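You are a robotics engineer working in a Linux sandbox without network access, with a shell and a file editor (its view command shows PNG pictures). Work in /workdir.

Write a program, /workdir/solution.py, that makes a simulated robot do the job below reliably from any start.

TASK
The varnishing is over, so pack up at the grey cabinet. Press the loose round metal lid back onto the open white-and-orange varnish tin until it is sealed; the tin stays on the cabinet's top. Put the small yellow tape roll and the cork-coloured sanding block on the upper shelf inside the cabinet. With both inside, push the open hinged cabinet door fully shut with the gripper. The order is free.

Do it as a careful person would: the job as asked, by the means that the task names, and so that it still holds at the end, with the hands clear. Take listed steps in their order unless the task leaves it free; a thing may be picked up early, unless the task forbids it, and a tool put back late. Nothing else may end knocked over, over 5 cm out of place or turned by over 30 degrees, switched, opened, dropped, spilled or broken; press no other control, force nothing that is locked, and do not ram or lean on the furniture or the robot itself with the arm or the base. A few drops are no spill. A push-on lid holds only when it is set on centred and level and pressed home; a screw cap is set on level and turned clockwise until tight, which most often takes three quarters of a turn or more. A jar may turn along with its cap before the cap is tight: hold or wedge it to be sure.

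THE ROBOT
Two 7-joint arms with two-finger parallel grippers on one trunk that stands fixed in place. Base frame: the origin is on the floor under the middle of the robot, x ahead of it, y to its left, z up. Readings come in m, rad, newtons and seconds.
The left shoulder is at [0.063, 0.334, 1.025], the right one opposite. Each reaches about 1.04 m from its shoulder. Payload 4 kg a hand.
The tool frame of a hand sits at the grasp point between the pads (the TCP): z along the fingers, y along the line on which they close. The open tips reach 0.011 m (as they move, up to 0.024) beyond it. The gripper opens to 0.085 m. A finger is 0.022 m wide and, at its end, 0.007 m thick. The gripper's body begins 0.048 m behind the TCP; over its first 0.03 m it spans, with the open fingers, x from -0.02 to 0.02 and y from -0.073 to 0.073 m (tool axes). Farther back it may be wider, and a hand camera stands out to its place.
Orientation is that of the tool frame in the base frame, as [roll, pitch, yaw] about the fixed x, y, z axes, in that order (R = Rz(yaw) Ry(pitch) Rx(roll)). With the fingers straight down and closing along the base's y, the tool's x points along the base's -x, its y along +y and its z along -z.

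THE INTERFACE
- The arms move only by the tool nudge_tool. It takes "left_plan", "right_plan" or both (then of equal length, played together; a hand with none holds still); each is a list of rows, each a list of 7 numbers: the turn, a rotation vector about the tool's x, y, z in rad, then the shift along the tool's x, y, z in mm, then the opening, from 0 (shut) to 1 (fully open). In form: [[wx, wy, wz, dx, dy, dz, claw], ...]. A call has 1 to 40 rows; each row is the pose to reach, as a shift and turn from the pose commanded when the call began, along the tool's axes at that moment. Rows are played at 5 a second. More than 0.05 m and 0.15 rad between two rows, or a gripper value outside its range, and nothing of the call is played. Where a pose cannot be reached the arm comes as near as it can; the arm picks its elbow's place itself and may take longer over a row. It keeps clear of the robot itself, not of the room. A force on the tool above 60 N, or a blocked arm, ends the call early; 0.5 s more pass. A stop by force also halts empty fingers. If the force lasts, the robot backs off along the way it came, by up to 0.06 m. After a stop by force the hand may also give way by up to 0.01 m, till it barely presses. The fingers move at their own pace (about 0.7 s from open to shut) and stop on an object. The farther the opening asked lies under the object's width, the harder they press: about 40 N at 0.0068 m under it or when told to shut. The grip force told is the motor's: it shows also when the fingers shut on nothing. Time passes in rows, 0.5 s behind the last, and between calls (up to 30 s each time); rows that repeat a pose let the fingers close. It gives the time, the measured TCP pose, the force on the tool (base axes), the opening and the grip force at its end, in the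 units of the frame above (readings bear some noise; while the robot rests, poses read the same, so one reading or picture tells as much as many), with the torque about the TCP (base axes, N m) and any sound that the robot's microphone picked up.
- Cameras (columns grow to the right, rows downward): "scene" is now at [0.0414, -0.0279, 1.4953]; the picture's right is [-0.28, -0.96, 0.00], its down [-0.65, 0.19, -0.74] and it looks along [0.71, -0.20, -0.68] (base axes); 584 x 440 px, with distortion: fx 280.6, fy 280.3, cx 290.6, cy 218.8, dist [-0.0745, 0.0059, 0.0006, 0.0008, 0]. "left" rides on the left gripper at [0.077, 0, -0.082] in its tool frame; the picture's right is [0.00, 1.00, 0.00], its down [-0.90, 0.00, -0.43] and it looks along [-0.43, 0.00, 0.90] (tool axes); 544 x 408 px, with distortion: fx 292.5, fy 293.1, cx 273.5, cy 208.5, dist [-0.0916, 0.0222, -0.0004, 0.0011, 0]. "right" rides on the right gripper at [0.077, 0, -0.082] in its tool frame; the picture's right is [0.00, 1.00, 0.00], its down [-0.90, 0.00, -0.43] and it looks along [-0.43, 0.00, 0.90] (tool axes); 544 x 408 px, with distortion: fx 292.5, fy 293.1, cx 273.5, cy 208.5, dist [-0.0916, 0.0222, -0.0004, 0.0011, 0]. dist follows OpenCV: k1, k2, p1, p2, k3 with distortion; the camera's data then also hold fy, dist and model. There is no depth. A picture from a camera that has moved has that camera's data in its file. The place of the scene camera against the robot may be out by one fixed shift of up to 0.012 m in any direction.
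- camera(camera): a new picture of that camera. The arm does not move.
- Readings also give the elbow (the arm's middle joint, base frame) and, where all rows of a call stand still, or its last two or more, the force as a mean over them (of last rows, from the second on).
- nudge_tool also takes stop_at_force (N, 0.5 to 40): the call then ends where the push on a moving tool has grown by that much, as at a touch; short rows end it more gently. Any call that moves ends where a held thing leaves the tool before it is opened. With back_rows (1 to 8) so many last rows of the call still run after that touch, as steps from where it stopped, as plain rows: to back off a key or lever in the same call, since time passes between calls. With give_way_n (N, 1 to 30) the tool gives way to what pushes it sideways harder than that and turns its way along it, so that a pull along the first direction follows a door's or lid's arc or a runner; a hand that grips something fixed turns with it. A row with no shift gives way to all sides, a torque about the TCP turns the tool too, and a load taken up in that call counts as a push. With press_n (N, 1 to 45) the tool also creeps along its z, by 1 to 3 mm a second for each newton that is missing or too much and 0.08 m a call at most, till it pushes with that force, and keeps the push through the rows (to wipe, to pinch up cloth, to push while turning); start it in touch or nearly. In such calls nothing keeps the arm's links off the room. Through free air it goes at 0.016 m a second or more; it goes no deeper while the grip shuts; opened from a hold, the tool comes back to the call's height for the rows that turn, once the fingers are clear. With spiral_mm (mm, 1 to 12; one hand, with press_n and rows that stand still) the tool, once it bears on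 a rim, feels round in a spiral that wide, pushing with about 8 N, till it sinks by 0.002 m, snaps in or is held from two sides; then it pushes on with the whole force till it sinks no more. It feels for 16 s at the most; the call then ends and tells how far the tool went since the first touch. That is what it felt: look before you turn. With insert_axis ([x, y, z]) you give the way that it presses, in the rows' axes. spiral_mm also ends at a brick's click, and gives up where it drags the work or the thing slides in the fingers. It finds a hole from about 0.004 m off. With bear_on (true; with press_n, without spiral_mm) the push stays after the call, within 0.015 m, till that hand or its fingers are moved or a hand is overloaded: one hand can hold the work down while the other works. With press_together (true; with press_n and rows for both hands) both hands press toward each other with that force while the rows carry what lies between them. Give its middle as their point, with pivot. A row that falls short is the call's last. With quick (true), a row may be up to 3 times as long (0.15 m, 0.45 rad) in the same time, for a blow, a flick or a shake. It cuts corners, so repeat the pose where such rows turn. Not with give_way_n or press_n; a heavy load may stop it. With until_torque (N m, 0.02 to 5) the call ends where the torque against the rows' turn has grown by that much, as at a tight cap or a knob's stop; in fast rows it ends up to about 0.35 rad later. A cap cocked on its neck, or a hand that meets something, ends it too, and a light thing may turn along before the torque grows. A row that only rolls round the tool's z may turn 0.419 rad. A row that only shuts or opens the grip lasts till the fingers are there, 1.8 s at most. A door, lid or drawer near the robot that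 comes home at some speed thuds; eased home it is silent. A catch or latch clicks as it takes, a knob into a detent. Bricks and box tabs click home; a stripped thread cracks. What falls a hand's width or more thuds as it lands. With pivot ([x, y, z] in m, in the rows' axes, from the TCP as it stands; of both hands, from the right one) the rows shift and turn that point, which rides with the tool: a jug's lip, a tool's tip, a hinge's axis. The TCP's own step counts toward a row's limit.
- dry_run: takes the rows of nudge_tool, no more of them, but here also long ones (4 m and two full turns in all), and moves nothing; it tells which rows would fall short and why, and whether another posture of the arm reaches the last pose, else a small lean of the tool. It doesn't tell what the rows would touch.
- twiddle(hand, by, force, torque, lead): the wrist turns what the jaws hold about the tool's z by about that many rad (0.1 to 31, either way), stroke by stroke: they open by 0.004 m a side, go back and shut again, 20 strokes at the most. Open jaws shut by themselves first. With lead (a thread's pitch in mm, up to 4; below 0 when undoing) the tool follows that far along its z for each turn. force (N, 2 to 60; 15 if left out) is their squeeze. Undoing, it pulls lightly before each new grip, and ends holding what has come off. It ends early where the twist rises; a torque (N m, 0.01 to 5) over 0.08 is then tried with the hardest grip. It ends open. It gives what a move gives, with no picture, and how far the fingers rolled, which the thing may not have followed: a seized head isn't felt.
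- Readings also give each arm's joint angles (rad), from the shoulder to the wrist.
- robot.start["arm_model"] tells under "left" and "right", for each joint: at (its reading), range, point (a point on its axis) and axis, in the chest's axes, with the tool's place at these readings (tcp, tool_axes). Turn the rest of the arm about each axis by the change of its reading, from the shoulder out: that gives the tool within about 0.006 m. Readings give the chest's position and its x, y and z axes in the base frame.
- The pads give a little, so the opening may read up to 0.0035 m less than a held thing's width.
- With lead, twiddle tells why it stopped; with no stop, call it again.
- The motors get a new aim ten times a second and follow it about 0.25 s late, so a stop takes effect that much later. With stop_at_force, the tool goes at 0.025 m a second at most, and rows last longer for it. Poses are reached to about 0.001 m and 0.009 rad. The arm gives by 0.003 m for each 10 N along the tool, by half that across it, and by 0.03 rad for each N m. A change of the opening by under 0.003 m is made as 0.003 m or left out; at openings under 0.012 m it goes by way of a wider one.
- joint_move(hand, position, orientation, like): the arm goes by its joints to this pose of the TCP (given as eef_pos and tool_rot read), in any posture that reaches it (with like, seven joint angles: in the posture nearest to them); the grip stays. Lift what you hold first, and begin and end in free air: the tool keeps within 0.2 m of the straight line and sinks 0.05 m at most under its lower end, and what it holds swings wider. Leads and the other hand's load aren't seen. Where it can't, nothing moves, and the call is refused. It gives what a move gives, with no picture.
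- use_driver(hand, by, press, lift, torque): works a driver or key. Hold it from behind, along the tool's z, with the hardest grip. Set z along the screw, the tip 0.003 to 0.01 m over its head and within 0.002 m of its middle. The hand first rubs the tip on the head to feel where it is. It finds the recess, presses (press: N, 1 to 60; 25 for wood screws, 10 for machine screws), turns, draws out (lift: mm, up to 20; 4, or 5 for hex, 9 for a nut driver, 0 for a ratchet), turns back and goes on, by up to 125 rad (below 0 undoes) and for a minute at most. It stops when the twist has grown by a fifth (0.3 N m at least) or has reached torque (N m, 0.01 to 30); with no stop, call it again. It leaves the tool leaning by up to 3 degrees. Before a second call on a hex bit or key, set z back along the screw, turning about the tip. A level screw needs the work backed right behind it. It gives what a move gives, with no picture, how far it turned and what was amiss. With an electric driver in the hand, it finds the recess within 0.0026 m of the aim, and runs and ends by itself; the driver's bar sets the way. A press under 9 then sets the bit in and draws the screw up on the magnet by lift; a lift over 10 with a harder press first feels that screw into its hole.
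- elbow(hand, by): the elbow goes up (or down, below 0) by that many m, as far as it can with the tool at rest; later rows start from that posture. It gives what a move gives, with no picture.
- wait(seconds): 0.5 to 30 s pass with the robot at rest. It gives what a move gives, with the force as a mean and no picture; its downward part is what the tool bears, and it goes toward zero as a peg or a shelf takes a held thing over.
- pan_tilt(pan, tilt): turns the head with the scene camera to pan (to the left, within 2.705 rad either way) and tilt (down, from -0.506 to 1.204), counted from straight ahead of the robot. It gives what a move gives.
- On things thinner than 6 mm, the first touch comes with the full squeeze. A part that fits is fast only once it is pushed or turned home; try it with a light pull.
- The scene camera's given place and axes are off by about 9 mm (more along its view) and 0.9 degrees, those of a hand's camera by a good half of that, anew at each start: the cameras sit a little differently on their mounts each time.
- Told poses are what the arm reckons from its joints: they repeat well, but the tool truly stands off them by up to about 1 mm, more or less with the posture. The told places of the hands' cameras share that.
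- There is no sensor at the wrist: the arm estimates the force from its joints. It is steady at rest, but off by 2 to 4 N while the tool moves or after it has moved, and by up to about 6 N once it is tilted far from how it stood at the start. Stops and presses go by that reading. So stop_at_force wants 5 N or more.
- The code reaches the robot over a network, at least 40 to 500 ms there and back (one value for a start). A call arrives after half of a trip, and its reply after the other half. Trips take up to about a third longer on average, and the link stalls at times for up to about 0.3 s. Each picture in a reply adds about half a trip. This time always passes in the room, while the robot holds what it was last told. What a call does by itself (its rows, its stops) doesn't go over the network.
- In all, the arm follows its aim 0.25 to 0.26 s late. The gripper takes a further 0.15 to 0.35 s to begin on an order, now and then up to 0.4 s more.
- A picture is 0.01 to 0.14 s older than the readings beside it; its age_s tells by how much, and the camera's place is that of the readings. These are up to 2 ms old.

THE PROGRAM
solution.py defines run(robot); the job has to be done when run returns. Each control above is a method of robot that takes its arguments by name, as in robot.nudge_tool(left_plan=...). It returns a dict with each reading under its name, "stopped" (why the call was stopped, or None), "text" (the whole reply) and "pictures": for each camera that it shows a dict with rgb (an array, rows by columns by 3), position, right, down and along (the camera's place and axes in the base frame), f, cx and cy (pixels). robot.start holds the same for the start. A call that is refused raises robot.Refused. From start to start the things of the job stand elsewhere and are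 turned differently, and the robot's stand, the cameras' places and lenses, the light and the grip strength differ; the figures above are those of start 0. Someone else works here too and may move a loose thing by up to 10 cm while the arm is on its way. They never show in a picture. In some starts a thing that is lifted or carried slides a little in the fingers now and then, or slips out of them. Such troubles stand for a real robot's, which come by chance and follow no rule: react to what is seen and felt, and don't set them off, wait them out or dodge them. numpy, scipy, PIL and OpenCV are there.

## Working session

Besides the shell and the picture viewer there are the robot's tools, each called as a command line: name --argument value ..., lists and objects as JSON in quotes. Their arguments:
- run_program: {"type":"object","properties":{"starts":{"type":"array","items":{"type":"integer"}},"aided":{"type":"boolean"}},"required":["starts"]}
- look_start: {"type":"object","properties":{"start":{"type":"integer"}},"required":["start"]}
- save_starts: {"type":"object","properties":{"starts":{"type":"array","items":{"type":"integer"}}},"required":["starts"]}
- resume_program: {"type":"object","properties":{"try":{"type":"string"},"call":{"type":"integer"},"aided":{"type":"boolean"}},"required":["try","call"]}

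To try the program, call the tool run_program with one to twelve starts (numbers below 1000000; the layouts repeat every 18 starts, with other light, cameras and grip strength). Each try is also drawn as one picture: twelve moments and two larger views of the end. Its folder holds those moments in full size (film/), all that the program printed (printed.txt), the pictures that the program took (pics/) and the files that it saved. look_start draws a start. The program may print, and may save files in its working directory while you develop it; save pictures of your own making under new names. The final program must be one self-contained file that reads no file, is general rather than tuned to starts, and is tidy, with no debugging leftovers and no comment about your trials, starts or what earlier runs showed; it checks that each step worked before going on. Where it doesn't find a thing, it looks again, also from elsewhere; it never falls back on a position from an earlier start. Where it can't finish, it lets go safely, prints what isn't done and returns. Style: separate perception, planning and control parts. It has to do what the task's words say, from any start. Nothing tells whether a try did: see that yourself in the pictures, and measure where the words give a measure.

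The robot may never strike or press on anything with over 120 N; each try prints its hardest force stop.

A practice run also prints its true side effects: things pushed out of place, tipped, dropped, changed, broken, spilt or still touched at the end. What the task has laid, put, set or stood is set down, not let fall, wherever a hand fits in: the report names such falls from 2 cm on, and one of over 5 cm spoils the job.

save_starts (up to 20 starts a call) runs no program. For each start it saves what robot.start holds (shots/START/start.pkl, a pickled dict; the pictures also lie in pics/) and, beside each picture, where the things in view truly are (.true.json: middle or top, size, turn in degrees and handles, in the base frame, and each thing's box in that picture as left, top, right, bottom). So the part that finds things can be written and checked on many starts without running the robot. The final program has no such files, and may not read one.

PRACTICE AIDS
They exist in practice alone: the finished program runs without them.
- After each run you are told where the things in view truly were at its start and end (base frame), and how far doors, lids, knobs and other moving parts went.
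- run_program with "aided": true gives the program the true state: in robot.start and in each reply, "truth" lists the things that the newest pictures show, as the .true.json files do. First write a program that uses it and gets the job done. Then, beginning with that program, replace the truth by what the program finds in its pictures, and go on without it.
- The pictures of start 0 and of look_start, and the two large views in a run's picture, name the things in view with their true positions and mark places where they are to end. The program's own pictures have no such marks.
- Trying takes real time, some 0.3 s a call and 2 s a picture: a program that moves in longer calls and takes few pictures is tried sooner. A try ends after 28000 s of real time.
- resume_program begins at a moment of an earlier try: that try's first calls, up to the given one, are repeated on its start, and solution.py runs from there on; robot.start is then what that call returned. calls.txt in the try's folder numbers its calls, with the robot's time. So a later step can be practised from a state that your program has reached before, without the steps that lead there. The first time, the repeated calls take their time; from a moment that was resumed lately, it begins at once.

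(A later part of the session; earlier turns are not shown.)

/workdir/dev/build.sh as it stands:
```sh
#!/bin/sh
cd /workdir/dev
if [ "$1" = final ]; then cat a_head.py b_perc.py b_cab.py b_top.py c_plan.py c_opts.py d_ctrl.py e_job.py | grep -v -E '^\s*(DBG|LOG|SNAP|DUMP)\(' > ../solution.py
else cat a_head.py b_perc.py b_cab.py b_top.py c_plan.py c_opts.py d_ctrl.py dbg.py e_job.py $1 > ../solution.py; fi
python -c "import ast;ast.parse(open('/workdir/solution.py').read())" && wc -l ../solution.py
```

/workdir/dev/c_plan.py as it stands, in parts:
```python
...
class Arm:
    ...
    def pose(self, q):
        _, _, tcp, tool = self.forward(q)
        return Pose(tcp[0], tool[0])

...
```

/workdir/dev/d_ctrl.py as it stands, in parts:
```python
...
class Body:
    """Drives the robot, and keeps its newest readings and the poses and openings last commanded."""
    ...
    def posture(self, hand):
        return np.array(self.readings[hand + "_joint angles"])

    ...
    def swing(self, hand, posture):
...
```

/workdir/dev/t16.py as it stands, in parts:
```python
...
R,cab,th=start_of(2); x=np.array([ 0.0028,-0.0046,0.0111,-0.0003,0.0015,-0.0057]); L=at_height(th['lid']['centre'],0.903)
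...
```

```bash
cd /workdir/dev && cat b_top.py dbg.py rep.py lg.sh t18.py t21.py
```

```text
def circle(middle, radius, angles):
    """Points round a level circle; middle and radius may be many."""
    return middle + np.asarray(radius)[..., None] * np.stack([np.cos(angles), np.sin(angles), 0 * angles], axis=-1)


def tin_outline(edges, place):
    """How clearly a view shows the rim, the two sides and the foot of a tin at that place."""
    toward = edges.view.position - place
    facing, half = heading_of(toward), np.arccos(min(1.0, TIN_RADIUS / np.hypot(*toward[:2])))
    arc = np.array([0.0, 0.05])
    rim = circle(at_height(place, RIM_Z), TIN_RADIUS, np.linspace(0, 2 * np.pi, 20, endpoint=False)[:, None] + arc)
    foot = circle(place, TIN_RADIUS, facing + np.linspace(-half, half, 10)[:, None] + arc)
    sides = dashes([(point, point + UP * TIN_HEIGHT) for point in circle(place, TIN_RADIUS, facing + np.array([-half, half]))], 0.006)
    outline = np.vstack([rim, foot, sides]) if half > 0.9 else rim
    return edges.support(outline, 2).sum() / max(edges.view.project(outline[:, 0])[1].sum(), len(outline) / 2)


def centre_of_rings(view, guess):
    """The middle of the fine rings that edge the tin's mouth or its lid, near a guess at their height; and their clearness."""
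    grey = np.log(cv2.GaussianBlur(view.rgb.mean(axis=2), (0, 0), 0.6) + 10)
    rings = circle(0.0, np.arange(0.043, 0.056, 0.0005)[:, None], np.linspace(0, 2 * np.pi, 60, endpoint=False))
    best = np.array(guess, float)
    for step, count in ((0.001, 7), (0.00025, 4)):
        middles = best + np.mgrid[-count:count + 1, -count:count + 1, 0:1].reshape(3, -1).T * step
        points = middles[:, None, None] + rings
        steps = np.tanh(np.diff(view.lookup(grey, points), axis=1) / 0.08)
        clearness = (steps.mean(axis=2) ** 2).sum(axis=1)
        best = middles[np.argmax(clearness)]
    return best, clearness.max()


class Clutter:
    """The space just over the cabinet's top, as cells. A cell counts as filled till pictures show bare grey through it."""

    name = "clutter"
    CELL = 0.008
    LOW = np.array([0.0, -HALF_WIDTH, TOP_Z + 0.012])
    HIGH = np.array([DEPTH, HALF_WIDTH, TOP_Z + 0.095])

    def __init__(self, cabinet):
        self.cabinet = cabinet
        self.cells = cabinet.place(np.moveaxis(np.mgrid[tuple(slice(a, b, self.CELL) for a, b in zip(self.LOW, self.HIGH))], 0, -1))
        self.shown, self.marked = np.zeros((2, *self.cells.shape[:3]))
        self.gaps = None

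    def add(self, view, ours, hidden):
        """Count a picture in, the more the nearer it is. ours are the pixels of the job's flat things, hidden those of the tin."""
        smooth = cv2.GaussianBlur(view.rgb, (0, 0), 1.0)
        shade = np.log(smooth + 10) - np.log(cv2.medianBlur(smooth.astype(np.uint8), 61) + 10.0)
        warm = sum(view.colours(self.cabinet, TOP).values()) > 0.3
        marks = ((np.abs(shade.mean(axis=2)) > 0.13) | warm) & ~ours
        marks = cv2.dilate(marks.astype(np.float32), np.ones((7, 7)))
        shown = view.lookup((view.free & ~hidden).astype(np.float32), self.cells) > 0.9
        weight = shown * (0.2 / np.linalg.norm(self.cells - view.position, axis=-1)) ** 2
        self.shown += weight
        self.marked += weight * (view.lookup(marks, self.cells) > 0.5)
        self.gaps = None

    def leave_out(self, place, radius):
        """Take the cells round a place as empty, since a known thing stands there."""
        self.shown += 5 * (np.linalg.norm((self.cells - place)[..., :2], axis=-1) < radius)
        self.gaps = None

    def filled(self):
        """The filled cells, less those that would float with nothing under them."""
        filled = self.marked >= 0.83 * self.shown
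        for layer in range(3, filled.shape[2]):
            filled[..., layer] &= binary_dilation(filled[..., layer - 1])
        return filled

    def distance(self, points):
        if self.gaps is None:
            self.gaps = distance_transform_edt(~np.pad(self.filled(), 12), sampling=self.CELL) - self.CELL / 2
        where = np.moveaxis((self.cabinet.local(points) - self.LOW) / self.CELL + 12, -1, 0)
        return map_coordinates(self.gaps, where, order=1, cval=1.0)


class Scene:
    """What is known of the cabinet and of the things of the job."""

    SHAPES = {"lid": (DOT,), "tape": (TAPE,), "block": (BLOCK, BLOCK_ON_EDGE)}
    LIKELY = 0.72           # the least score of a sighting that is believed
    NEARBY = 0.14           # how far from its last place a thing is still taken to be the same

    def __init__(self, cabinet):
        self.cabinet, self.clutter = cabinet, Clutter(cabinet)
        self.wanted = {"tin", "lid", "tape", "block"}       # what is to be found on the top
        self.on_top, self.on_shelf = {}, {}

    def expect(self, name, thing):
        """A thing has left the hand: it is to be sought on the top, first of all below that place."""
        self.wanted.add(name)
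        u, _, z = self.cabinet.local(thing.place)
        if u > -0.06 and z > TOP_Z - 0.01:
            self.on_top[name] = thing._replace(place=at_height(thing.place, TOP_Z), doubt=0.02)

    def tin_pixels(self, view):
        tin = self.on_top.get("tin")
        if tin is None:
            return np.zeros(view.free.shape, bool)
        return covered(view, tin, BODIES["tin"], 0.004 + min(0.03, tin.doubt + view.doubt))

    def spot(self, view, name):
        """The view's best sighting of a thing on the top, near its last place if it has one; or None."""
        if name == "tin":
            found = sightings(view, self.cabinet, TOP, TIN_MOUTH)
            edges = Edges(view, 2.5) if found else None
            found = [seen._replace(score=min(seen.score + 0.1, 0.5 + 1.5 * tin_outline(edges, seen.place))) for seen in found]
        else:
            hidden = self.tin_pixels(view)
            found = [seen for shape in self.SHAPES[name] for seen in sightings(view, self.cabinet, TOP, shape, hidden=hidden)]
        if name in self.on_top:
            found = [seen for seen in found if flat_distance(seen.place, self.on_top[name].place) < self.NEARBY]
        return self.best(found)

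    def best(self, found):
        return max((seen for seen in found if seen.score > self.LIKELY), key=lambda seen: seen.score, default=None)

    def spot_lid_on_tin(self, view):
        found = sightings(view, self.cabinet, TOP, DOT, foot=RIM_Z)
        return self.best(seen for seen in found if flat_distance(seen.place, self.on_top["tin"].place) < self.NEARBY)

    def spot_on_shelf(self, view, name):
        return self.best(seen for shape in self.SHAPES[name] for seen in sightings(view, self.cabinet, SHELF, shape))

    def shows_lid_at(self, view, place):
        """Does the lid lie at that place? Its rings tell even where glare hides its dot."""
        middle, clearness = centre_of_rings(view, place + UP * LID_HEIGHT)
        return clearness > 1.0 and flat_distance(middle, place) < 0.006

    def take_in(self, view, target=None):
        """Bring the places on the top up to date with a view; return its sighting of the target, if any."""
        found = {}
        for name in ("tin", "lid", "tape", "block"):
            seen = self.spot(view, name) if name in self.wanted else None
            if seen is None:
                continue
            if name == "tin" and seen.doubt < 0.003:
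                seen = seen._replace(place=at_height(centre_of_rings(view, at_height(seen.place, RIM_Z - 0.001))[0], TOP_Z))
            known, found[name] = self.on_top.get(name), seen
            if name == target or known is None or (seen.score > 0.8 and (
                    seen.doubt < known.doubt or flat_distance(seen.place, known.place) > seen.doubt + known.doubt)):
                self.on_top[name] = seen
        return found.get(target)

    def carve(self, view):
        """Learn from a view where the top is bare."""
        ours = np.zeros(view.free.shape, bool)
        for name, thing in self.on_top.items():
            if name == "tin":
                self.clutter.leave_out(thing.place, TIN_RADIUS + 0.02)
            else:
                ours |= covered(view, thing, BODIES.get(name, thing.shape), 0.008)
        self.clutter.add(view, ours, self.tin_pixels(view))


import pickle, time, traceback
np.set_printoptions(precision=4, suppress=True, linewidth=200)
_LOGF=[]
def DBG(*a):
    if not _LOGF: _LOGF.append(open('log.txt','w'))
    print(*a,file=_LOGF[0],flush=True)
def LOG(b,h,aim):
    p=b.pose(h); r=b.readings
    extra=[l for l in r['text'].split('\n') if not l.startswith(('left_','right_','chest','head','clock','left joints','right joints','truth','stops so far'))]
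    import sys
    f=sys._getframe(2); names=[]
    while f and len(names)<5: names.append(f.f_code.co_name); f=f.f_back
    DBG('   .',h[0],r['clock'],'<'.join(n for n in names if n not in('play','move','travel'))[:28],p.p,'err',np.round((p.p-aim.p)*1000,1),round(angle_between(p.R,aim.R),3),'F',r[h+'_contact_force'],'w',r[h+'_gripper_width'],r[h+'_gripper_force'],' | '.join(extra).replace("the commanded pose now lies on the row's line, as far along as the tool got",'').replace('the force on the tool changed by as much as was asked','force')[:300])
def REPORT(w):
    return ' '.join('%s(%.3f %.3f %.0f s%.2f d%.0f)'%(n,*t.place[:2],np.degrees(t.yaw),t.score,t.doubt*1000) for n,t in w.scene.on_top.items())
_SN={}
def SNAP(w,name,*views):
    c=w.scene.cabinet
    _SN[name]=[(v.picture,v.robot_balls,dict(w.camera_errors),(*c.origin[:2],c.yaw,c.door)) for v in views]; pickle.dump(_SN,open('snaps.pkl','wb'))
_DN=[0]
def DUMP(w,why=''):
    s=w.scene
    if s is None: return
    c=s.cabinet; _DN[0]+=1
    T=lambda d:{n:(t.place,t.yaw,tuple(t.shape),t.score,t.doubt) for n,t in d.items()}
    pickle.dump(dict(cab=(*c.origin[:2],c.yaw,c.door),shown=s.clutter.shown.astype('f4'),marked=s.clutter.marked.astype('f4'),on_top=T(s.on_top),on_shelf=T(s.on_shelf),wanted=s.wanted,hand=w.hand,errors=w.camera_errors,
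        readings={k:v for k,v in w.body.readings.items() if k not in('pictures','truth')},model=w.body.robot.start['arm_model'],claw=w.body.claw),open('dump%d.pkl'%_DN[0],'wb'))
    DBG('DUMP',_DN[0],why)
from off import *
exec(compile(open(D+'dbg.py').read().replace("if not _LOGF: _LOGF.append(open('log.txt','w'))","if not _LOGF: _LOGF.append(sys.stdout)"),'dbg','exec'))
exec(compile(open(D+'e_job.py').read(),'e_job','exec'))
def revive(path):
    d=pickle.load(open(path,'rb'))
    class R: start=dict(d['readings'],arm_model=d['model'])
    w=Worker(R); s=w.scene=Scene(Cabinet(*d['cab']))
    T=lambda x:{n:Sighting(t[0],t[1],Shape(*t[2]),t[3],t[4]) for n,t in x.items()}
    s.on_top,s.on_shelf,s.wanted=T(d['on_top']),T(d['on_shelf']),d['wanted']; s.clutter.shown,s.clutter.marked=d['shown'].astype(float),d['marked'].astype(float)
    w.hand,w.camera_errors=d['hand'],d['errors']; return w
def clutter_image(w):
    cl=w.scene.clutter; F=cl.filled(); H=(F*(np.arange(F.shape[2])+1)).max(2)
    im=cv2.applyColorMap((H*23).astype('u1')[::-1,::-1],cv2.COLORMAP_JET); im[(cl.shown.max(2)<0.3)[::-1,::-1]]//=2; im=cv2.resize(im,None,fx=6,fy=6,interpolation=0)
    px=lambda p:(int(im.shape[1]-((w.scene.cabinet.local(p)[1]+HALF_WIDTH)/0.008+.5)*6),int(im.shape[0]-(w.scene.cabinet.local(p)[0]/0.008+.5)*6))
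    for n,t in w.scene.on_top.items():
        sh=BODIES.get(n,t.shape)
        pts=circle(t.place,sh.half[0],np.linspace(0,6.3,30)) if n!='block' else t.place+(np.array([[1,1,0],[1,-1,0],[-1,-1,0],[-1,1,0]])*np.r_[sh.half,0])@about_z(t.yaw).T
        cv2.polylines(im,[np.array([px(p) for p in pts])],True,(255,255,255))
    return im
#!/bin/sh
# compact log: lg.sh RUN [width]
grep -v '^   \.\|^  \|^$\|^study None\|^plan .*route [1-9]\|Traceback' /workdir/runs/$1*/log.txt -h | sed 's/np.float64//g;s/np.float32//g;s/array//g;s/ tin(.*//;s/<run_path>.//' | cut -c1-${2:-150}
from rep import *
ims=[]
for f,name in(('012_start2/dump1','block'),('012_start3/dump1','tape'),('012_start3/dump2','block')):
    w=revive(f'../runs/{f}.pkl'); ims.append(clutter_image(w)); t=w.scene.on_top[name]
    for mind in(True,False):
        w.mind_clutter=mind
        for h in HANDS:
            print(f,name,mind,h,[int(w.could(h,grasp_options(t,[p],w.outward(t.place,h)),opening=FULL_OPENING,without=(name,),touch=('top',))) for p in GRASP_PITCHES])
    w.mind_clutter=True
    pl=w.planner('right',FULL_OPENING,(name,),touch=('top',))
    for o in grasp_options(t,GRASP_PITCHES[[0,2,4,6]],0)[:8] if name=='block' else []:
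        po=o.poses[1]; m=po.p+pl.in_hand[:,:3]@po.R.T
        print('   ',np.round(np.degrees(o.note)),[(s.name,round(1000*(s.distance(m)-pl.in_hand[:,3])[8 if s.name=='top' else 0:].min())) for s in pl.solids if (s.distance(m)-pl.in_hand[:,3])[8 if s.name=='top' else 0:].min()<0.01])
ims.append(clutter_image(revive('../runs/012_start3/dump9.pkl')))
cv2.imwrite('/tmp/a.png',np.vstack([np.hstack(ims[:2]),np.hstack(ims[2:])]))
from rep import *
import re
for run in('012_start2','013_start3','013_start0'):
    w=revive(sorted(glob.glob(f'../runs/{run}/dump*.pkl'))[0]); h=None; last=None
    for l in open(f'../runs/{run}/log.txt'):
        if l.startswith('   . '): h={'l':'left','r':'right'}[l[5]]; last=np.array(re.search(r'\[(.*?)\]',l).group(1).split(),float)
        if l.startswith('REFUSED'):
            q=np.array(re.search(r'\[(.*?)\]',l).group(1).split(),float); a=w.body.arms[h]; m,r=a.balls(q,hand_balls(0.06)); n=len(LINK_BALLS)
            po=a.pose(q); pts=a.forward(q)[0][0]
            print(run,h,'from',last,'to',po.p,'z',np.round(po.R[:,2],2),'elbow',np.round(pts[3],2),'wrist',np.round(pts[5],2),'trunk',[round((s.distance(m[0,3:])-r[3:]).min(),3) for s in TRUNK])
```

```bash
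cd /workdir/dev && cat b_perc.py b_cab.py
```

```text
# ======================================================================================
# Perception
# ======================================================================================

# A patch of colour: an upright prism with that footprint, at these heights over what it stands on.
Shape = namedtuple("Shape", "colour half corner heights hole", defaults=(0.0,))
Sighting = namedtuple("Sighting", "place yaw shape score doubt", defaults=(1.0, 0.0))
Surface = namedtuple("Surface", "z u_range v_range")


def round_shape(colour, radius, heights, hole=0.0):
    return Shape(colour, np.array([radius, radius]), radius, heights, hole)


def block_shape(length, width, height):
    return Shape("orange", np.array([length, width]) / 2, 0.003, tuple(np.linspace(0.001, height, 7)))


DOT = round_shape("orange", DOT_RADIUS, (LID_HEIGHT,))
TIN_MOUTH = round_shape("orange", 0.0435, (TIN_HEIGHT - 0.004,))
TAPE = round_shape("yellow", TAPE_RADIUS, tuple(np.linspace(0.001, TAPE_HEIGHT, 5)), hole=0.020)
BLOCK = block_shape(*BLOCK_SIZE)
BLOCK_ON_EDGE = block_shape(*BLOCK_SIZE[[0, 2, 1]])
# The whole of those things that are known by a patch on them.
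BODIES = {"tin": round_shape(None, TIN_RADIUS, tuple(np.linspace(0, TIN_HEIGHT + LID_HEIGHT, 9))),
          "lid": round_shape(None, LID_RADIUS, (LID_HEIGHT,))}

TOP = Surface(TOP_Z, (0.0, DEPTH), (-HALF_WIDTH, HALF_WIDTH))
SHELF = Surface(SHELF_Z, (SHELF_FRONT, 0.30), (-0.345, 0.0))


def ramp(value, low, high):
    return np.clip((value - low) / (high - low), 0, 1)


def outline_distance(offsets, half, corner):
    """Signed distance in the plane from a rectangle with rounded corners."""
    a, b = np.moveaxis(np.abs(offsets) - half + corner, -1, 0)
    return np.hypot(np.maximum(a, 0), np.maximum(b, 0)) + np.minimum(np.maximum(a, b), 0) - corner


class Camera:
    """A picture's camera, put right by its mounting error: a shift and a turn in its own axes."""

    def __init__(self, picture, error=np.zeros(6)):
        told = np.array([picture["right"], picture["down"], picture["along"]], float)
        self.position = np.array(picture["position"]) + error[:3] @ told
        self.axes = Rotation.from_rotvec(error[3:]).as_matrix() @ told
        self.focal = np.array([picture["f"], picture.get("fy", picture["f"])])
        self.middle = np.array([picture["cx"], picture["cy"]])
        self.distortion = np.array(picture.get("dist", np.zeros(5)), float)
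        self.size = np.array(picture["rgb"].shape[1::-1])

    def project(self, points):
        """The pixels of points, and which of them lie in the picture."""
        seen = (points - self.position) @ self.axes.T
        x, y = np.moveaxis(seen[..., :2] / np.maximum(seen[..., 2:], 1e-3), -1, 0).clip(-3, 3)
        k1, k2, p1, p2, k3 = self.distortion
        r = x * x + y * y
        radial = 1 + r * (k1 + r * (k2 + r * k3))
        pixels = np.stack([x * radial + 2 * p1 * x * y + p2 * (r + 2 * x * x),
                           y * radial + 2 * p2 * x * y + p1 * (r + 2 * y * y)], axis=-1) * self.focal + self.middle
        return pixels, (r < 2.5) & ((pixels > 2) & (pixels < self.size - 3)).all(axis=-1)

    def rays(self):
        """The unit ray of each pixel."""
        pixels = np.stack(np.meshgrid(*map(np.arange, self.size)), axis=-1).reshape(-1, 1, 2)
        flat = cv2.undistortPoints((pixels - self.middle) / self.focal, np.eye(3), self.distortion)[:, 0]
        rays = np.column_stack([flat, np.ones(len(flat))]) @ self.axes
        return (rays / np.linalg.norm(rays, axis=1, keepdims=True)).reshape(*self.size[::-1], 3)


class View(Camera):
    """A picture, and which of its pixels show the room rather than the robot (given as balls)."""

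    def __init__(self, picture, error, robot_balls, doubt=0.0):
        super().__init__(picture, error)
        self.picture, self.robot_balls, self.doubt, self.tints = picture, robot_balls, doubt, {}
        self.rgb = np.asarray(picture["rgb"], np.float32)
        self.ray = self.rays()
        self.free = outline_distance(self.trace(PLATFORM_Z) - PLATFORM_MIDDLE, PLATFORM_HALF + 0.02, 0.0) > 0
        for middle, radius in zip(*robot_balls):
            far = np.linalg.norm(middle - self.position)
            if far > 1.15 * radius:
                self.free &= self.ray @ (middle - self.position) < np.sqrt(far ** 2 - (1.1 * radius) ** 2)

    def corrected(self, error):
        """The same picture, once its camera's mounting error is known."""
        return View(self.picture, error, self.robot_balls)

    def trace(self, z, pixels=...):
        """Where the rays of those pixels come down to height z."""
        ray = self.ray[pixels]
        drop = max(self.position[2] - z, 1e-4)
        return self.position[:2] + ray[..., :2] * (drop / np.maximum(-ray[..., 2:], 1e-6))

    def lookup(self, image, points, outside=0.0):
        """An image's values at the pixels of points."""
        pixels, inside = self.project(points)
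        flat = np.where(inside[..., None], pixels, -9).reshape(-1, 2)
        return map_coordinates(image, flat[:, ::-1].T, order=1, cval=outside).reshape(inside.shape)

    def colours(self, cabinet, surface):
        """How orange and how yellow each pixel is, with the grey surface as the measure of white."""
        if surface not in self.tints:
            self.tints[surface] = self.measure_colours(cabinet, surface)
        return self.tints[surface]

    def measure_colours(self, cabinet, surface):
        spot = cabinet.local(np.dstack([self.trace(surface.z), np.zeros(self.free.shape)]))
        on_it = self.free & within(spot[..., 0], *surface.u_range) & within(spot[..., 1], *surface.v_range)
        smooth = cv2.GaussianBlur(self.rgb, (0, 0), 0.8)
        sample = smooth[on_it if on_it.sum() > 300 else self.free] + 1
        tint = np.median(sample / sample.mean(axis=1, keepdims=True), axis=0)
        red, green, blue = np.moveaxis(smooth / tint, -1, 0)
        warm = ramp((red - blue) / (red + green + blue + 15), 0.07, 0.19)
        yellow = ramp((green - blue) / np.maximum(red - blue, 1), 0.66, 0.78)
        return {"orange": warm * (1 - yellow), "yellow": warm * yellow}


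def within(values, low, high):
    return (values > low) & (values < high)


def miss_distance(view, pixels, shape, foot, x, y, yaw):
    """How far the rays of those pixels pass outside the shape, as it stands at that place on height foot."""
    turn = about_z(yaw)[:2, :2]
    offsets = [(view.trace(foot + height, pixels) - (x, y)) @ turn for height in shape.heights]
    miss = np.min([outline_distance(offset, shape.half, shape.corner) for offset in offsets], axis=0)
    return np.maximum(miss, shape.hole - np.linalg.norm(offsets[-1], axis=-1)) if shape.hole else miss


def fit_shape(view, colour, usable, shape, foot, guess):
    """Move the shape from the guess (x, y, yaw) till it covers its patch of colour; the score is their overlap."""
    turning = shape.corner < shape.half.max()
    pose, extent = np.array(guess, float), np.hypot(*shape.half) + shape.heights[-1] - shape.heights[0]
    grain = np.linalg.norm(view.position - [*pose[:2], foot + shape.heights[-1]]) / view.focal[0]
    near = np.nonzero(usable & (np.linalg.norm(view.trace(foot + shape.heights[-1]) - pose[:2], axis=-1) < extent + 0.04))
    near = tuple(index[::len(near[0]) // 9000 + 1] for index in near)
    for softness, band in ((max(0.003, grain), 0.02), (0.8 * grain, 0.004 + 2 * grain)):
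        chosen = np.abs(miss_distance(view, near, shape, foot, *pose)) < band
        pixels = tuple(index[chosen] for index in near)
        if len(pixels[0]) < 20:
            return None

        def mismatch(free):
            miss = miss_distance(view, pixels, shape, foot, *free[:2], free[-1] if turning else 0.0)
            return 0.5 - 0.5 * np.tanh(miss / softness) - colour[pixels]

        count = 3 if turning else 2
        pose[:count] = least_squares(mismatch, pose[:count], x_scale=[0.01, 0.01, 0.2][:count], max_nfev=12).x
    miss = miss_distance(view, near, shape, foot, *pose)
    inside, patch = miss < 0, (colour[near] > 0.5) & (miss < 0.008 + grain)
    grid = np.mgrid[-1:1:9j, -1:1:9j].reshape(2, -1).T * shape.half * 0.85 @ about_z(pose[2])[:2, :2].T + pose[:2]
    shown = view.lookup(usable.astype(np.float32), np.column_stack([grid, np.full(81, foot + shape.heights[-1])])).mean()
    score = (inside & patch).sum() / max((inside | patch).sum(), 1) * min(1.0, shown / 0.7)
    place = np.array([*pose[:2], foot])
    sight = view.position - place - UP * shape.heights[-1]
    doubt = view.doubt + 0.008 * (sight @ sight) / max(sight[2], 0.01) + 0.02 * (1 - shown)
    return Sighting(place, pose[2], shape, score, doubt)


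def covered(view, thing, shape, margin):
    """The pixels that a thing of that shape covers."""
    return miss_distance(view, ..., shape._replace(hole=0.0), thing.place[2], *thing.place[:2], thing.yaw) < margin


def sightings(view, cabinet, surface, shape, foot=None, hidden=False, tries=3):
    """The places on a surface where the picture, but for its hidden pixels, shows the shape; best first."""
    foot = surface.z if foot is None else foot
    colour, usable, cell = view.colours(cabinet, surface)[shape.colour], view.free & ~np.array(hidden), 0.004
    u, v = np.meshgrid(np.arange(surface.u_range[0] - 0.05, surface.u_range[1] + 0.03, cell),
                       np.arange(surface.v_range[0] - 0.05, surface.v_range[1] + 0.05, cell))
    places = cabinet.place(np.dstack([u, v, np.full(u.shape, foot + np.mean(shape.heights))]))
    plan = view.lookup(colour * usable, places).astype(np.float32)
    spread = np.sqrt(shape.half.prod()) / cell
    blob = cv2.GaussianBlur(plan, (0, 0), 0.7 * spread) - cv2.GaussianBlur(plan, (0, 0), 1.4 * spread)
    peaks = np.argwhere((blob >= cv2.dilate(blob, np.ones((9, 9)))) & (blob > 0.06))
    found = []
    for peak in sorted(map(tuple, peaks), key=lambda peak: -blob[peak])[:tries]:
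        offsets = (places - places[peak])[..., :2]
        offsets = offsets[(plan > 0.5) & (np.linalg.norm(offsets, axis=-1) < 0.07)]
        yaw = heading_of(np.linalg.eigh(offsets.T @ offsets)[1][:, 1])
        seen = fit_shape(view, colour, usable, shape, foot, (*places[peak][:2], yaw))
        if seen is not None:
            u, v, _ = cabinet.local(seen.place)
            if within(u, *(surface.u_range + np.array([-0.03, 0.03]))) and within(v, *(surface.v_range + np.array([-0.03, 0.03]))):
                found.append(seen)
    return sorted(found, key=lambda seen: -seen.score)


def mounting_error(shots, height):
    """A hand camera's mounting error, from pictures and the pixels where they show one point of known height.

    Returns the error, the point, and the worst misfit in pixels.
    """
    def misfit(values):
        point = np.r_[values[6:], height]
        return np.concatenate([Camera(picture, values[:6]).project(point)[0] - pixel for picture, pixel, _ in shots])

    def residuals(values):
        return np.r_[misfit(values) / 0.7, values[:6] / [0.004, 0.004, 0.008, 0.009, 0.009, 0.009]]

    values = least_squares(residuals, np.r_[np.zeros(6), shots[-1][2][:2]], x_scale=0.005).x
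    return values[:6], np.r_[values[6:], height], np.abs(misfit(values)).max()



DIRECTIONS = 12             # in which a picture is searched for edges

# Straight edges as (start, end): the cabinet's in its frame, the door's as they lie with it shut, from its hinge.
BODY_EDGES = [((0, -HALF_WIDTH, TOP_Z), (0, HALF_WIDTH, TOP_Z)),
              ((0, -HALF_WIDTH, TOP_Z), (DEPTH, -HALF_WIDTH, TOP_Z)),
              ((0, HALF_WIDTH, TOP_Z), (DEPTH, HALF_WIDTH, TOP_Z)),
              ((DEPTH, -HALF_WIDTH, TOP_Z), (DEPTH, HALF_WIDTH, TOP_Z)),
              ((0, HINGE_V, TOP_Z - TOP_THICKNESS), (0, 0, TOP_Z - TOP_THICKNESS)),
              ((0, 0, FLOOR_Z), (0, 0, DOOR_TOP)),
              ((0, HINGE_V, FLOOR_Z), (0, 0, FLOOR_Z)),
              ((SHELF_FRONT, HINGE_V, SHELF_Z), (SHELF_FRONT, -0.03, SHELF_Z))]
DOOR_EDGES = [((0, 0, DOOR_TOP), (0, DOOR_WIDTH, DOOR_TOP)),
              ((DOOR_THICKNESS, 0, DOOR_TOP), (DOOR_THICKNESS, DOOR_WIDTH, DOOR_TOP)),
              ((DOOR_THICKNESS, DOOR_WIDTH, FLOOR_Z), (DOOR_THICKNESS, DOOR_WIDTH, DOOR_TOP)),
              ((DOOR_THICKNESS, 0, FLOOR_Z), (DOOR_THICKNESS, DOOR_WIDTH, FLOOR_Z))]


def dashes(edges, spacing):
    """Short dashes (start, end) along the edges; upright edges get half as many."""
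    found = []
    for start, end in np.array(edges, float):
        count = int(np.linalg.norm((end - start) * [1, 1, 0.5]) / spacing) + 1
        found += [(point, point + 0.005 * unit(end - start))
                  for point in start + np.outer((np.arange(count) + 0.5) / count, end - start)]
    return np.array(found)


def turned(points, angles):
    """The points (..., dashes, 2, 3) turned about z by each of the angles."""
    cos, sin = np.cos(angles)[:, None, None], np.sin(angles)[:, None, None]
    x, y, z = np.moveaxis(points, -1, 0)
    return np.stack([cos * x - sin * y, sin * x + cos * y, z + 0 * cos], axis=-1)


def cabinet_dashes(poses, spacing):
    """The dashes of the cabinet's edges for each pose (x, y, yaw, door angle)."""
    body = dashes(BODY_EDGES, spacing)
    door = turned(dashes(DOOR_EDGES, spacing), poses[:, 3]) + [0, HINGE_V, 0]
    local = np.concatenate([np.broadcast_to(body, (len(poses), *body.shape)), door], axis=1)
    return turned(local, poses[:, 2]) + (poses[:, :3] * [1, 1, 0])[:, None, None]


class Edges:
    """How clearly a view shows an edge, for each pixel and each direction."""

    def __init__(self, view, length=5.0):
        self.view = view
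        grey = np.log(view.rgb.mean(axis=2) + 10)
        x, y = np.meshgrid(*[np.arange(-12, 13)] * 2)
        self.strength = np.empty((DIRECTIONS, *grey.shape), np.float32)
        for k in range(DIRECTIONS):
            cos, sin, _ = level(np.pi * k / DIRECTIONS)
            along, across = cos * x + sin * y, cos * y - sin * x
            kernel = across * np.exp(-0.5 * (along / length) ** 2 - 0.5 * (across / 0.9) ** 2)
            step = np.abs(cv2.filter2D(grey, -1, kernel / np.maximum(kernel, 0).sum()))
            self.strength[k] = np.sqrt(step) * np.minimum(1, step / (cv2.dilate(step, np.ones((3, 3))) + 1e-6)) ** 0.5
        self.strength = np.tanh(self.strength / 0.4)
        self.maps = {}

    def within_reach(self, reach):
        """The strongest edge within so many pixels, less what is usual round there."""
        if reach not in self.maps:
            disc = cv2.getStructuringElement(cv2.MORPH_ELLIPSE, (2 * reach + 1,) * 2)
            maps = [cv2.dilate(strength * self.view.free, disc) for strength in self.strength]
            self.maps[reach] = np.array([(m - cv2.blur(m, (41 + 6 * reach,) * 2)) * self.view.free for m in maps])
        return self.maps[reach]

    def support(self, dashes, reach):
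        """How well the picture bears out each dash; 0 for those that it does not show."""
        pixels, inside = self.view.project(dashes)
        run = pixels[..., 1, :] - pixels[..., 0, :]
        direction = np.round(np.arctan2(run[..., 1], run[..., 0]) * DIRECTIONS / np.pi) % DIRECTIONS
        where = np.array([direction, pixels[..., 0, 1], pixels[..., 0, 0]])
        return map_coordinates(self.within_reach(reach), where, order=int(reach == 0)) * inside[..., 0]


def climb(score, poses, spread, reaches):
    """Improve poses by trying ever nearer ones round the best; score(poses, reach) rates them."""
    random = np.random.default_rng(0)
    for reach in reaches:
        poses = np.vstack([poses, poses[random.integers(len(poses), size=600)] + random.normal(size=(600, len(spread))) * spread])
        scores = score(poses, reach)
        poses, spread = poses[np.argsort(-scores)[:12]], np.multiply(spread, 0.7)
    return poses[0], scores.max()


def cabinet_score(edges, spacing):
    def score(poses, reach):
        parts = np.array_split(poses, len(poses) // 3000 + 1)
        support = [sum(e.support(cabinet_dashes(part, spacing), reach) for e in edges).mean(axis=1) for part in parts]
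        return np.concatenate(support) * (poses[:, 3] > 0.3)
    return score


def find_cabinet(views):
    """Search for the cabinet anywhere within reach in front of the robot; also tell how well it shows."""
    edges = [Edges(view) for view in views]
    u, v, yaw = np.mgrid[0.25:0.96:0.035, -0.65:0.4:0.035, -0.9:1.25:0.06].reshape(3, -1)
    poses = np.column_stack([u * np.cos(yaw) - v * np.sin(yaw), u * np.sin(yaw) + v * np.cos(yaw), yaw, np.full(len(u), 1.6)])
    poses = poses[np.argsort(-cabinet_score(edges, 0.07)(poses, 6))[:400]]
    poses = np.vstack([poses * [1, 1, 1, 0] + [0, 0, 0, door] for door in np.arange(0.4, 1.9, 0.1)])
    score = cabinet_score(edges, 0.035)
    poses, best = poses[np.argsort(-score(poses, 5))], []
    while len(poses) and len(best) < 6:
        best.append(climb(score, poses[:1], (0.015, 0.015, 0.03, 0.08), (4, 3, 2, 1, 1, 0, 0)))
        poses = poses[np.abs((poses - poses[0]) / [0.05, 0.05, 0.1, 0.3]).max(axis=1) > 1]
    pose, clearness = max(best, key=lambda found: found[1])
    return Cabinet(*pose), clearness


def refine_cabinet(views, cabinet):
    """Fit the cabinet to close views, starting from a place that is off by a few centimetres."""
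    guess = np.array([[*cabinet.origin[:2], cabinet.yaw, cabinet.door]])
    pose, clearness = climb(cabinet_score([Edges(view) for view in views], 0.015), guess,
                            (0.015, 0.015, 0.02, 0.04), (6, 4, 3, 2, 1, 1, 0, 0, 0, 0))
    return Cabinet(*pose), clearness
```

```bash
cd /workdir/dev && grep -h -B3 -A1 REFUSED ../runs/013_start3/log.txt ../runs/013_start0/log.txt ../runs/012_start2/log.txt | cut -c1-330; python t21.py
```

```text
   . r 129.4 rise<fetch<run [ 0.677  -0.0845  1.0119] err [-0.5 -0.5 -0.3] 0.004 F [0.3, -0.6, -1.1] w 0.0621 39.7 
plan 126 153 0.8 [ 0.7129 -0.5682  0.482 ] [-0.7873  1.3452 -0.0373  1.9904  0.6169 -0.8238  0.2213] route 3
   . r 137.0 swing<reach<put_on_shelf<fet [ 0.3769 -0.1986  0.9415] err [-0.5 -0.5 -0.5] 0.006 F [-1.1, -0.1, -0.5] w 0.0621 39.3 
REFUSED it found no way there; nothing moved [-0.2532  0.8053  0.11    2.3638  0.3263 -0.3776 -0.1167]
plan 126 153 0.83 [ 0.7129 -0.5682  0.482 ] [-0.6493  1.3463  0.1308  1.995   0.6705 -0.9318  0.0336] route 2
REFUSED it found no way there; nothing moved [-0.69    0.9632 -0.211   2.2364  0.9815 -0.3625 -0.4242]
plan 126 153 0.87 [ 0.7129 -0.5682  0.482 ] [-0.5212  1.3678  0.2873  1.9993  0.6961 -1.0389 -0.1252] route 2
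REFUSED it found no way there; nothing moved [-0.5985  0.9817 -0.1008  2.2381  0.9823 -0.4516 -0.5089]
plan 126 153 1.1 [ 0.7128 -0.5282  0.482 ] [-0.6628  1.3598  0.0047  2.0657  0.5204 -0.9371  0.2122] route 2
REFUSED it found no way there; nothing moved [-0.7135  0.9764 -0.2885  2.2911  0.9058 -0.3506 -0.3104]
plan 126 153 1.16 [ 0.7126 -0.4482  0.482 ] [-0.3506  1.4115  0.4381  2.0176  0.8414 -1.1893 -0.1527] route 2
REFUSED it found no way there; nothing moved [-0.4729  1.019   0.0189  2.2548  1.032  -0.5738 -0.4895]
plan 126 153 1.23 [ 0.7129 -0.5682  0.482 ] [-0.698   1.6437 -0.6777  2.1574  2.767   1.4257 -2.4653] route 1
--
   . r 357.6 grip<pick<fetch<run [ 0.9211 -0.301   0.9242] err [0.  0.4 1. ] 0.005 F [-1.0, 2.3, 0.2] w 0.0621 39.7 
   . r 359.4 rise<fetch<run [ 0.9211 -0.302   1.0079] err [ 0.  -0.6 -0.3] 0.005 F [-0.8, -0.1, -0.6] w 0.0621 39.0 
plan 126 31 1.76 [ 0.8076 -0.448   0.482 ] [-0.7648  1.4562  0.1223  1.9362  0.9624 -1.1096  0.1736] route 3
REFUSED it found no way there; nothing moved [ 0.0655  0.6874  0.2523  1.4454  1.5108 -0.6824 -0.3449]
plan 126 31 1.77 [ 0.7476 -0.4482  0.482 ] [ 0.3665  1.9317  0.8125  2.1998  0.0666 -1.7452 -0.9738] route None
--
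   . l 270.6 rise<fetch<run [ 0.9147 -0.0514  1.0073] err [-0.4  0.4 -0.9] 0.003 F [1.1, -0.4, 0.8] w 0.0604 40.1 
plan 126 48 1.03 [ 0.762  -0.1013  0.482 ] [ 1.3175  1.5184  0.485   1.416  -1.534  -0.3604  0.2249] route 3
   . l 277.9 swing<reach<put_on_shelf<fet [ 0.6085 -0.1992  1.094 ] err [-0.4 -0.3  0.3] 0.003 F [2.6, -1.3, 2.3] w 0.0604 39.7 
REFUSED it found no way there; nothing moved [ 1.4797  1.1978  0.4638  1.6486 -1.8481 -0.5384  0.3586]
plan 126 48 1.09 [ 0.762  -0.1413  0.482 ] [ 0.7802  1.4543 -0.1991  1.6068 -0.7024 -0.9212  0.2675] route 2
REFUSED it found no way there; nothing moved [ 0.9212  0.8301 -0.0064  1.8547 -0.9479 -0.3882  0.491 ]
plan 126 48 1.1 [ 0.762  -0.1013  0.482 ] [ 1.1751  1.4714  0.2468  1.4096 -1.392  -0.5596  0.2717] route 2
   . l 279.7 swing<reach<put_on_shelf<fet [ 0.5247 -0.1465  0.8385] err [-0.4 -0.2 -0.2] 0.004 F [2.7, -0.2, 1.7] w 0.0604 40.1 
REFUSED it found no way there; nothing moved [ 1.1751  1.4714  0.2468  1.4096 -1.392  -0.5596  0.2717]
plan 126 48 1.29 [ 0.797  -0.1412  0.482 ] [ 0.6497  1.4917 -0.366   1.6273 -0.6496 -1.0371  0.4026] route 1
REFUSED it found no way there; nothing moved [ 0.6497  1.4917 -0.366   1.6273 -0.6496 -1.0371  0.4026]
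plan 126 48 1.38 [ 0.762  -0.1413  0.482 ] [ 1.4602  1.6244  0.7512  1.2808 -2.5176 -0.2095  1.0011] route 1
--
   . l 156.2 rise<run<run [0.5112 0.1691 1.0099] err [-0.3  0.   0.7] 0.003 F [-0.1, 0.0, 0.5] w 0.0611 30.4 
plan 126 72 0.84 [0.7217 0.0002 0.482 ] [-1.8599 -1.593  -2.4361  0.9478 -0.0333  0.7561 -1.7386] route None
plan 126 72 0.86 [0.6652 0.0568 0.482 ] [ 1.0894  1.5556  0.1271  0.8023  0.6133  1.0949 -2.2332] route 3
REFUSED it found no way there; nothing moved [ 0.7652  0.2652 -0.2249  1.6742  1.2742 -0.0586 -1.896 ]
plan 126 72 0.92 [0.7217 0.0002 0.482 ] [ 1.4101  1.6655  0.9585  0.9867  2.7133 -0.7943  1.587 ] route 3
012_start2 left from [0.5112 0.1691 1.0099] to [ 0.4364 -0.248   1.2165] z [ 0.46 -0.82 -0.33] elbow [0.14 0.26 1.43] wrist [0.29 0.01 1.32] trunk [np.float64(0.405), np.float64(0.48), np.float64(0.193), np.float64(0.116)]
013_start3 right from [ 0.3769 -0.1986  0.9415] to [ 0.4395 -0.4462  0.7099] z [ 0.32 -0.06 -0.94] elbow [ 0.35 -0.41  1.32] wrist [ 0.34 -0.43  1.  ] trunk [np.float64(0.203), np.float64(0.393), np.float64(0.333), np.float64(0.347)]
013_start3 right from [ 0.3769 -0.1986  0.9415] to [ 0.4572 -0.4021  0.6861] z [ 0.37  0.3  -0.88] elbow [ 0.32 -0.55  1.27] wrist [ 0.34 -0.49  0.96] trunk [np.float64(0.198), np.float64(0.387), np.float64(0.381), np.float64(0.4)]
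013_start3 right from [ 0.3769 -0.1986  0.9415] to [ 0.4579 -0.4026  0.6744] z [ 0.37  0.29 -0.88] elbow [ 0.35 -0.53  1.26] wrist [ 0.34 -0.49  0.95] trunk [np.float64(0.194), np.float64(0.387), np.float64(0.377), np.float64(0.398)]
013_start3 right from [ 0.3769 -0.1986  0.9415] to [ 0.4404 -0.3652  0.6919] z [ 0.35  0.36 -0.87] elbow [ 0.32 -0.56  1.26] wrist [ 0.33 -0.48  0.96] trunk [np.float64(0.188), np.float64(0.355), np.float64(0.384), np.float64(0.403)]
013_start3 right from [ 0.3769 -0.1986  0.9415] to [ 0.4507 -0.3774  0.6624] z [ 0.36  0.32 -0.88] elbow [ 0.38 -0.5   1.25] wrist [ 0.34 -0.48  0.93] trunk [np.float64(0.186), np.float64(0.363), np.float64(0.371), np.float64(0.397)]
013_start3 right from [ 0.9211 -0.302   1.0079] to [ 0.8237 -0.2276  1.0424] z [ 0.75  0.47 -0.47] elbow [ 0.33 -0.32  1.35] wrist [ 0.59 -0.37  1.19] trunk [np.float64(0.368), np.float64(0.46), np.float64(0.292), np.float64(0.292)]
013_start0 left from [ 0.6085 -0.1992  1.094 ] to [ 0.4955 -0.1065  0.7255] z [ 0.82  0.07 -0.57] elbow [ 0.1  -0.06  1.18] wrist [ 0.24 -0.13  0.9 ] trunk [np.float64(0.12), np.float64(0.181), np.float64(0.035), np.float64(0.172)]
013_start0 left from [ 0.6085 -0.1992  1.094 ] to [ 0.5172 -0.1231  0.7995] z [ 0.61 -0.3  -0.73] elbow [0.25 0.09 1.31] wrist [ 0.33 -0.03  1.03] trunk [np.float64(0.259), np.float64(0.322), np.float64(0.182), np.float64(0.142)]
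013_start0 left from [ 0.5247 -0.1465  0.8385] to [ 0.5587 -0.1016  0.5703] z [ 0.77  0.   -0.64] elbow [ 0.23 -0.05  1.07] wrist [ 0.32 -0.1   0.77] trunk [np.float64(0.102), np.float64(0.157), np.float64(0.122), np.float64(0.311)]
013_start0 left from [ 0.5247 -0.1465  0.8385] to [ 0.559  -0.0777  0.5703] z [ 0.74 -0.2  -0.64] elbow [0.4  0.08 1.06] wrist [ 0.33 -0.02  0.77] trunk [np.float64(0.111), np.float64(0.165), np.float64(0.233), np.float64(0.368)]
```

```bash
cd /workdir/runs && ls | tail -20; head -20 013_start3/calls.txt | cut -c1-250; grep -c joint_move 01[23]*/calls.txt; grep -c REFUSED 0*/log.txt; cat ../dev/off.py
```

```text
005_start2
006_start2
007_start2
008_start2
009_start2
010_start0
010_start10
010_start13
010_start15
010_start17
010_start3
010_start6
010_start7
011_start2
012_start2
012_start3
013_start0
013_start3
013_start7
013_start8
1 10.8 s joint_move
2 12.9 s joint_move
3 19.4 s joint_move
4 19.8 s camera
5 22.9 s nudge_tool
6 23.3 s camera
7 26.9 s nudge_tool
8 27.2 s camera
9 31.3 s nudge_tool
10 31.7 s camera
11 34.2 s nudge_tool
12 34.6 s camera
13 40.6 s joint_move
14 41.0 s camera
15 57.9 s joint_move
16 58.3 s camera
17 62.0 s joint_move
18 62.3 s camera
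19 70.3 s joint_move
20 70.7 s camera
012_start2/calls.txt:46
012_start3/calls.txt:200
013_start0/calls.txt:70
013_start3/calls.txt:60
013_start7/calls.txt:53
013_start8/calls.txt:53
011_start2/log.txt:0
012_start2/log.txt:1
012_start3/log.txt:0
013_start0/log.txt:4
013_start3/log.txt:6
013_start7/log.txt:0
013_start8/log.txt:0
import pickle,glob,json,time,sys,os
D=os.path.dirname(os.path.abspath(__file__))+'/'
for f in('a_head','b_perc','b_cab','b_top','c_plan','c_opts','d_ctrl','xlib'):
    if os.path.exists(D+f+'.py'): exec(compile(open(D+f+'.py').read(),f,'exec'))
np.set_printoptions(precision=4, suppress=True, linewidth=200)
def hand_only(p,w=0.085):
    Rc=np.array([p['right'],p['down'],p['along']]); Rt=np.array([[0,1,0],[-0.9022,0,-0.4314],[-0.4314,0,0.9022]])
    R=Rc.T@Rt; t=p['position']-R@[0.077,0,-0.082]; b=hand_balls(w); return t+b[:,:3]@R.T,b[:,3]
def start_of(s):
    d=pickle.load(open(D+f'../shots/{s}/start.pkl','rb')); th={}
    for c in ['scene','left','right']:
        for t in json.load(open(D+f'../shots/{s}/pics/000_{c}.true.json'))['things']: th.setdefault(t['name'],t)
    d['truth']=list(th.values())
    class R: start=d
    cab,th=from_truth(R); return R,cab,th
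def all_balls(b):
    l,r=b.balls('left'),b.balls('right'); return np.vstack([l[0],r[0]]),np.r_[l[1],r[1]]
```

```bash
cd /workdir/runs && grep -n -E ' (12[0-9]|13[0-9]|14[0-9])\.[0-9] s' 013_start3/calls.txt; grep -n -E ' (27[0-9]|28[0-9])\.[0-9] s' 013_start0/calls.txt; grep -n -E ' (35[0-9]|36[0-9])\.[0-9] s' 013_start3/calls.txt; cat ../dev/e5.py; cat ../dev/xlib.py
```

```text
36:36 121.8 s nudge_tool
37:37 125.5 s nudge_tool
38:38 127.7 s nudge_tool
39:39 129.4 s nudge_tool
40:40 137.0 s joint_move
41:41 145.8 s joint_move
42:42 149.4 s nudge_tool
112:112 270.6 s nudge_tool
113:113 277.9 s joint_move
114:114 279.7 s joint_move
115:115 283.2 s joint_move
116:116 285.6 s nudge_tool
117:117 288.5 s nudge_tool
127:127 350.0 s camera
128:128 351.8 s nudge_tool
129:129 355.6 s nudge_tool
130:130 357.6 s nudge_tool
131:131 359.4 s nudge_tool
def run(robot):
    cab,th=from_truth(robot)
    x=X(robot,cab,solids_of(cab,th)); b=x.b; h='right'; data={}
    def snap(n,cam='right'): data[n]=(b.picture(cam),b.truth); pickle.dump(data,open('data.pkl','wb'))
    x.goto('left',[Option(0,[Pose(np.array([0.12,0.52,1.22]),hand_axes(A(d),A(90)))]) for d in range(0,360,30)])
    snap('scene0','scene'); cab,th=from_truth(robot,b.truth)
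    lid=np.array(th['lid']['centre'])
    def look(t,dist,pitch):
        H=heading_of(np.array(t)-b.arms[h].shoulder)
        return x.goto(h,[Option(abs(d)/30+abs(p-pitch)/10,[pointing(t,H+A(d),A(p),dist)],(d,p)) for d in(-30,-15,0,15,30) for p in range(20,81,10)])
    H=heading_of(lid-b.arms[h].shoulder)
    pl=x.goto(h,[Option(abs(d)/30+abs(p-55)/10,[pointing(lid,H+A(d),A(p),0.24),pointing(lid,H+A(d),A(p),0.12),pointing(lid,H+A(d),A(p),0.12,A(90)),pointing(lid,H+A(d),A(p),0.12,A(-80)),pointing(lid,H+A(d),A(p),0.24,A(-80))],(d,p)) for d in(-30,-15,0,15,30) for p in range(35,76,10)])
    snap('cal0')
    for k in (1,2,3,4): b.move(h,pl.poses[k]); snap('cal%d'%k)
    for n,k,d in(('tape','insulating tape',0.17),('block','sanding block',0.17),('tin','wood varnish tin',0.12)):
        t=np.array(th[k]['centre']); t[2]=th[k]['foot_top_z'][1]
        look(t,d,55); snap(n)
    look(cab.place([0,-0.2,0.85]),0.3,30); snap('front')
    look(cab.place([0.08,-0.17,0.5]),0.22,40); snap('shelf')
    look(cab.place([-0.15,-0.36,0.87]),0.2,60); snap('door')
A=np.radians
class X:
    def __init__(s,robot,cab,things):
        s.b=Body(robot); s.cab=cab; s.things=things
    def planner(s,h,opening=None,**kw):
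        o='left' if h=='right' else 'right'
        return Planner(s.b.arms[h],s.b.posture(h),s.b.balls(o),furniture(s.cab)+s.things,s.b.opening(h) if opening is None else opening,**kw)
    def goto(s,h,options,opening=None,touch=(),load=()):
        t=time.process_time(); plans=s.planner(h,opening,touch=touch,load=load).plans(options); t1=time.process_time()
        for pl in plans[:5]:
            r=s.planner(h,load=load).route(pl.first)
            if r is not None:
                DBG('plan',len(plans),round(pl.cost,2),pl.note,pl.first,'route',len(r),'cpu',round(t1-t,2),round(time.process_time()-t1,2))
                s.b.travel(h,r); DBG('   posture off',s.b.posture(h)-pl.first); return pl
        raise Trouble('no plan %d'%len(plans))
    def truth(s,cam='scene',names=('lid','wood varnish tin')):
        s.b.picture(cam)
        out={t['name']:t for t in s.b.truth}
        for n in names:
            if n in out: DBG('TRUTH',n,out[n]['centre'],'tilt',out[n]['tilt'],out[n]['foot_top_z'],out[n]['yaw'],{k:v for k,v in out[n].items() if k not in('name','centre','tilt','foot_top_z','yaw','size','box')})
        return out
def tip_pose(point,R,opening=0.0):
    "pose whose lowest finger-tip edge is at the point"
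    low=R@np.array([-FINGER_WIDTH/2*np.sign(R[2,0]),0,tip_reach(opening)])
    return Pose(point-low,R)
def from_truth(robot,extra=()):
    th={t['name']:t for t in list(robot.start['truth'])+list(extra)}
    d=th['right grey cabinet door']; p=np.array(d['pivot']); c=np.array(d['centre'])
    a=np.round(np.degrees(wrap(heading_of(c-p)-np.arctan2(-0.022,-0.173)))/15)*15
    cab=Cabinet(*(p+0.349*level(A(a+90)))[:2],A(a),A(100))
    return cab,th
def solids_of(cab,th):
    return [drum('tin',th['wood varnish tin']['centre'],0.053,0.9,1.017),Solid('block',np.array(th['sanding block']['centre']),BLOCK_SIZE/2,A(th['sanding block']['yaw'])),Solid('back',cab.place([0.33,0,0.94]),np.array([0.11,0.36,0.045]),cab.yaw)]
def pointing(target,heading,pitch,dist,roll=0):
    R=hand_axes(heading,pitch,roll); return Pose(np.array(target)-R[:,2]*dist,R)
```

```bash
cd /workdir/dev && cat > e6.py <<'EOF'

def run(robot):
    b=Body(robot); h='right'; q0=b.posture(h); print('q0',q0, b.pose(h).p)
    def tr(q):
        try:
            b.swing(h,q); return True
        except NoWay: return False
    for g in ([-0.2532,0.8053,0.11,2.3638,0.3263,-0.3776,-0.1167],[-0.69,0.9632,-0.211,2.2364,0.9815,-0.3625,-0.4242]):
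        g=np.array(g)
        print('direct',tr(g))
        done=[]
        for t in np.arange(1,9)/8:
            q=q0+(g-q0)*t
            ok=tr(q); print(round(t,3),ok,b.arms[h].pose(q).p,np.round(b.arms[h].pose(q).R[:,2],2),'off',np.round(b.posture(h)-q,2),b.readings['clock'])
            if ok: done.append(q)
        print('back direct',tr(q0))
        if np.abs(b.posture(h)-q0).max()>0.1:
            for q in done[::-1]+[q0]: tr(q)
        print('back',np.round(b.posture(h)-q0,2))
EOF
./build.sh e6.py
```

```text
1868 ../solution.py
```

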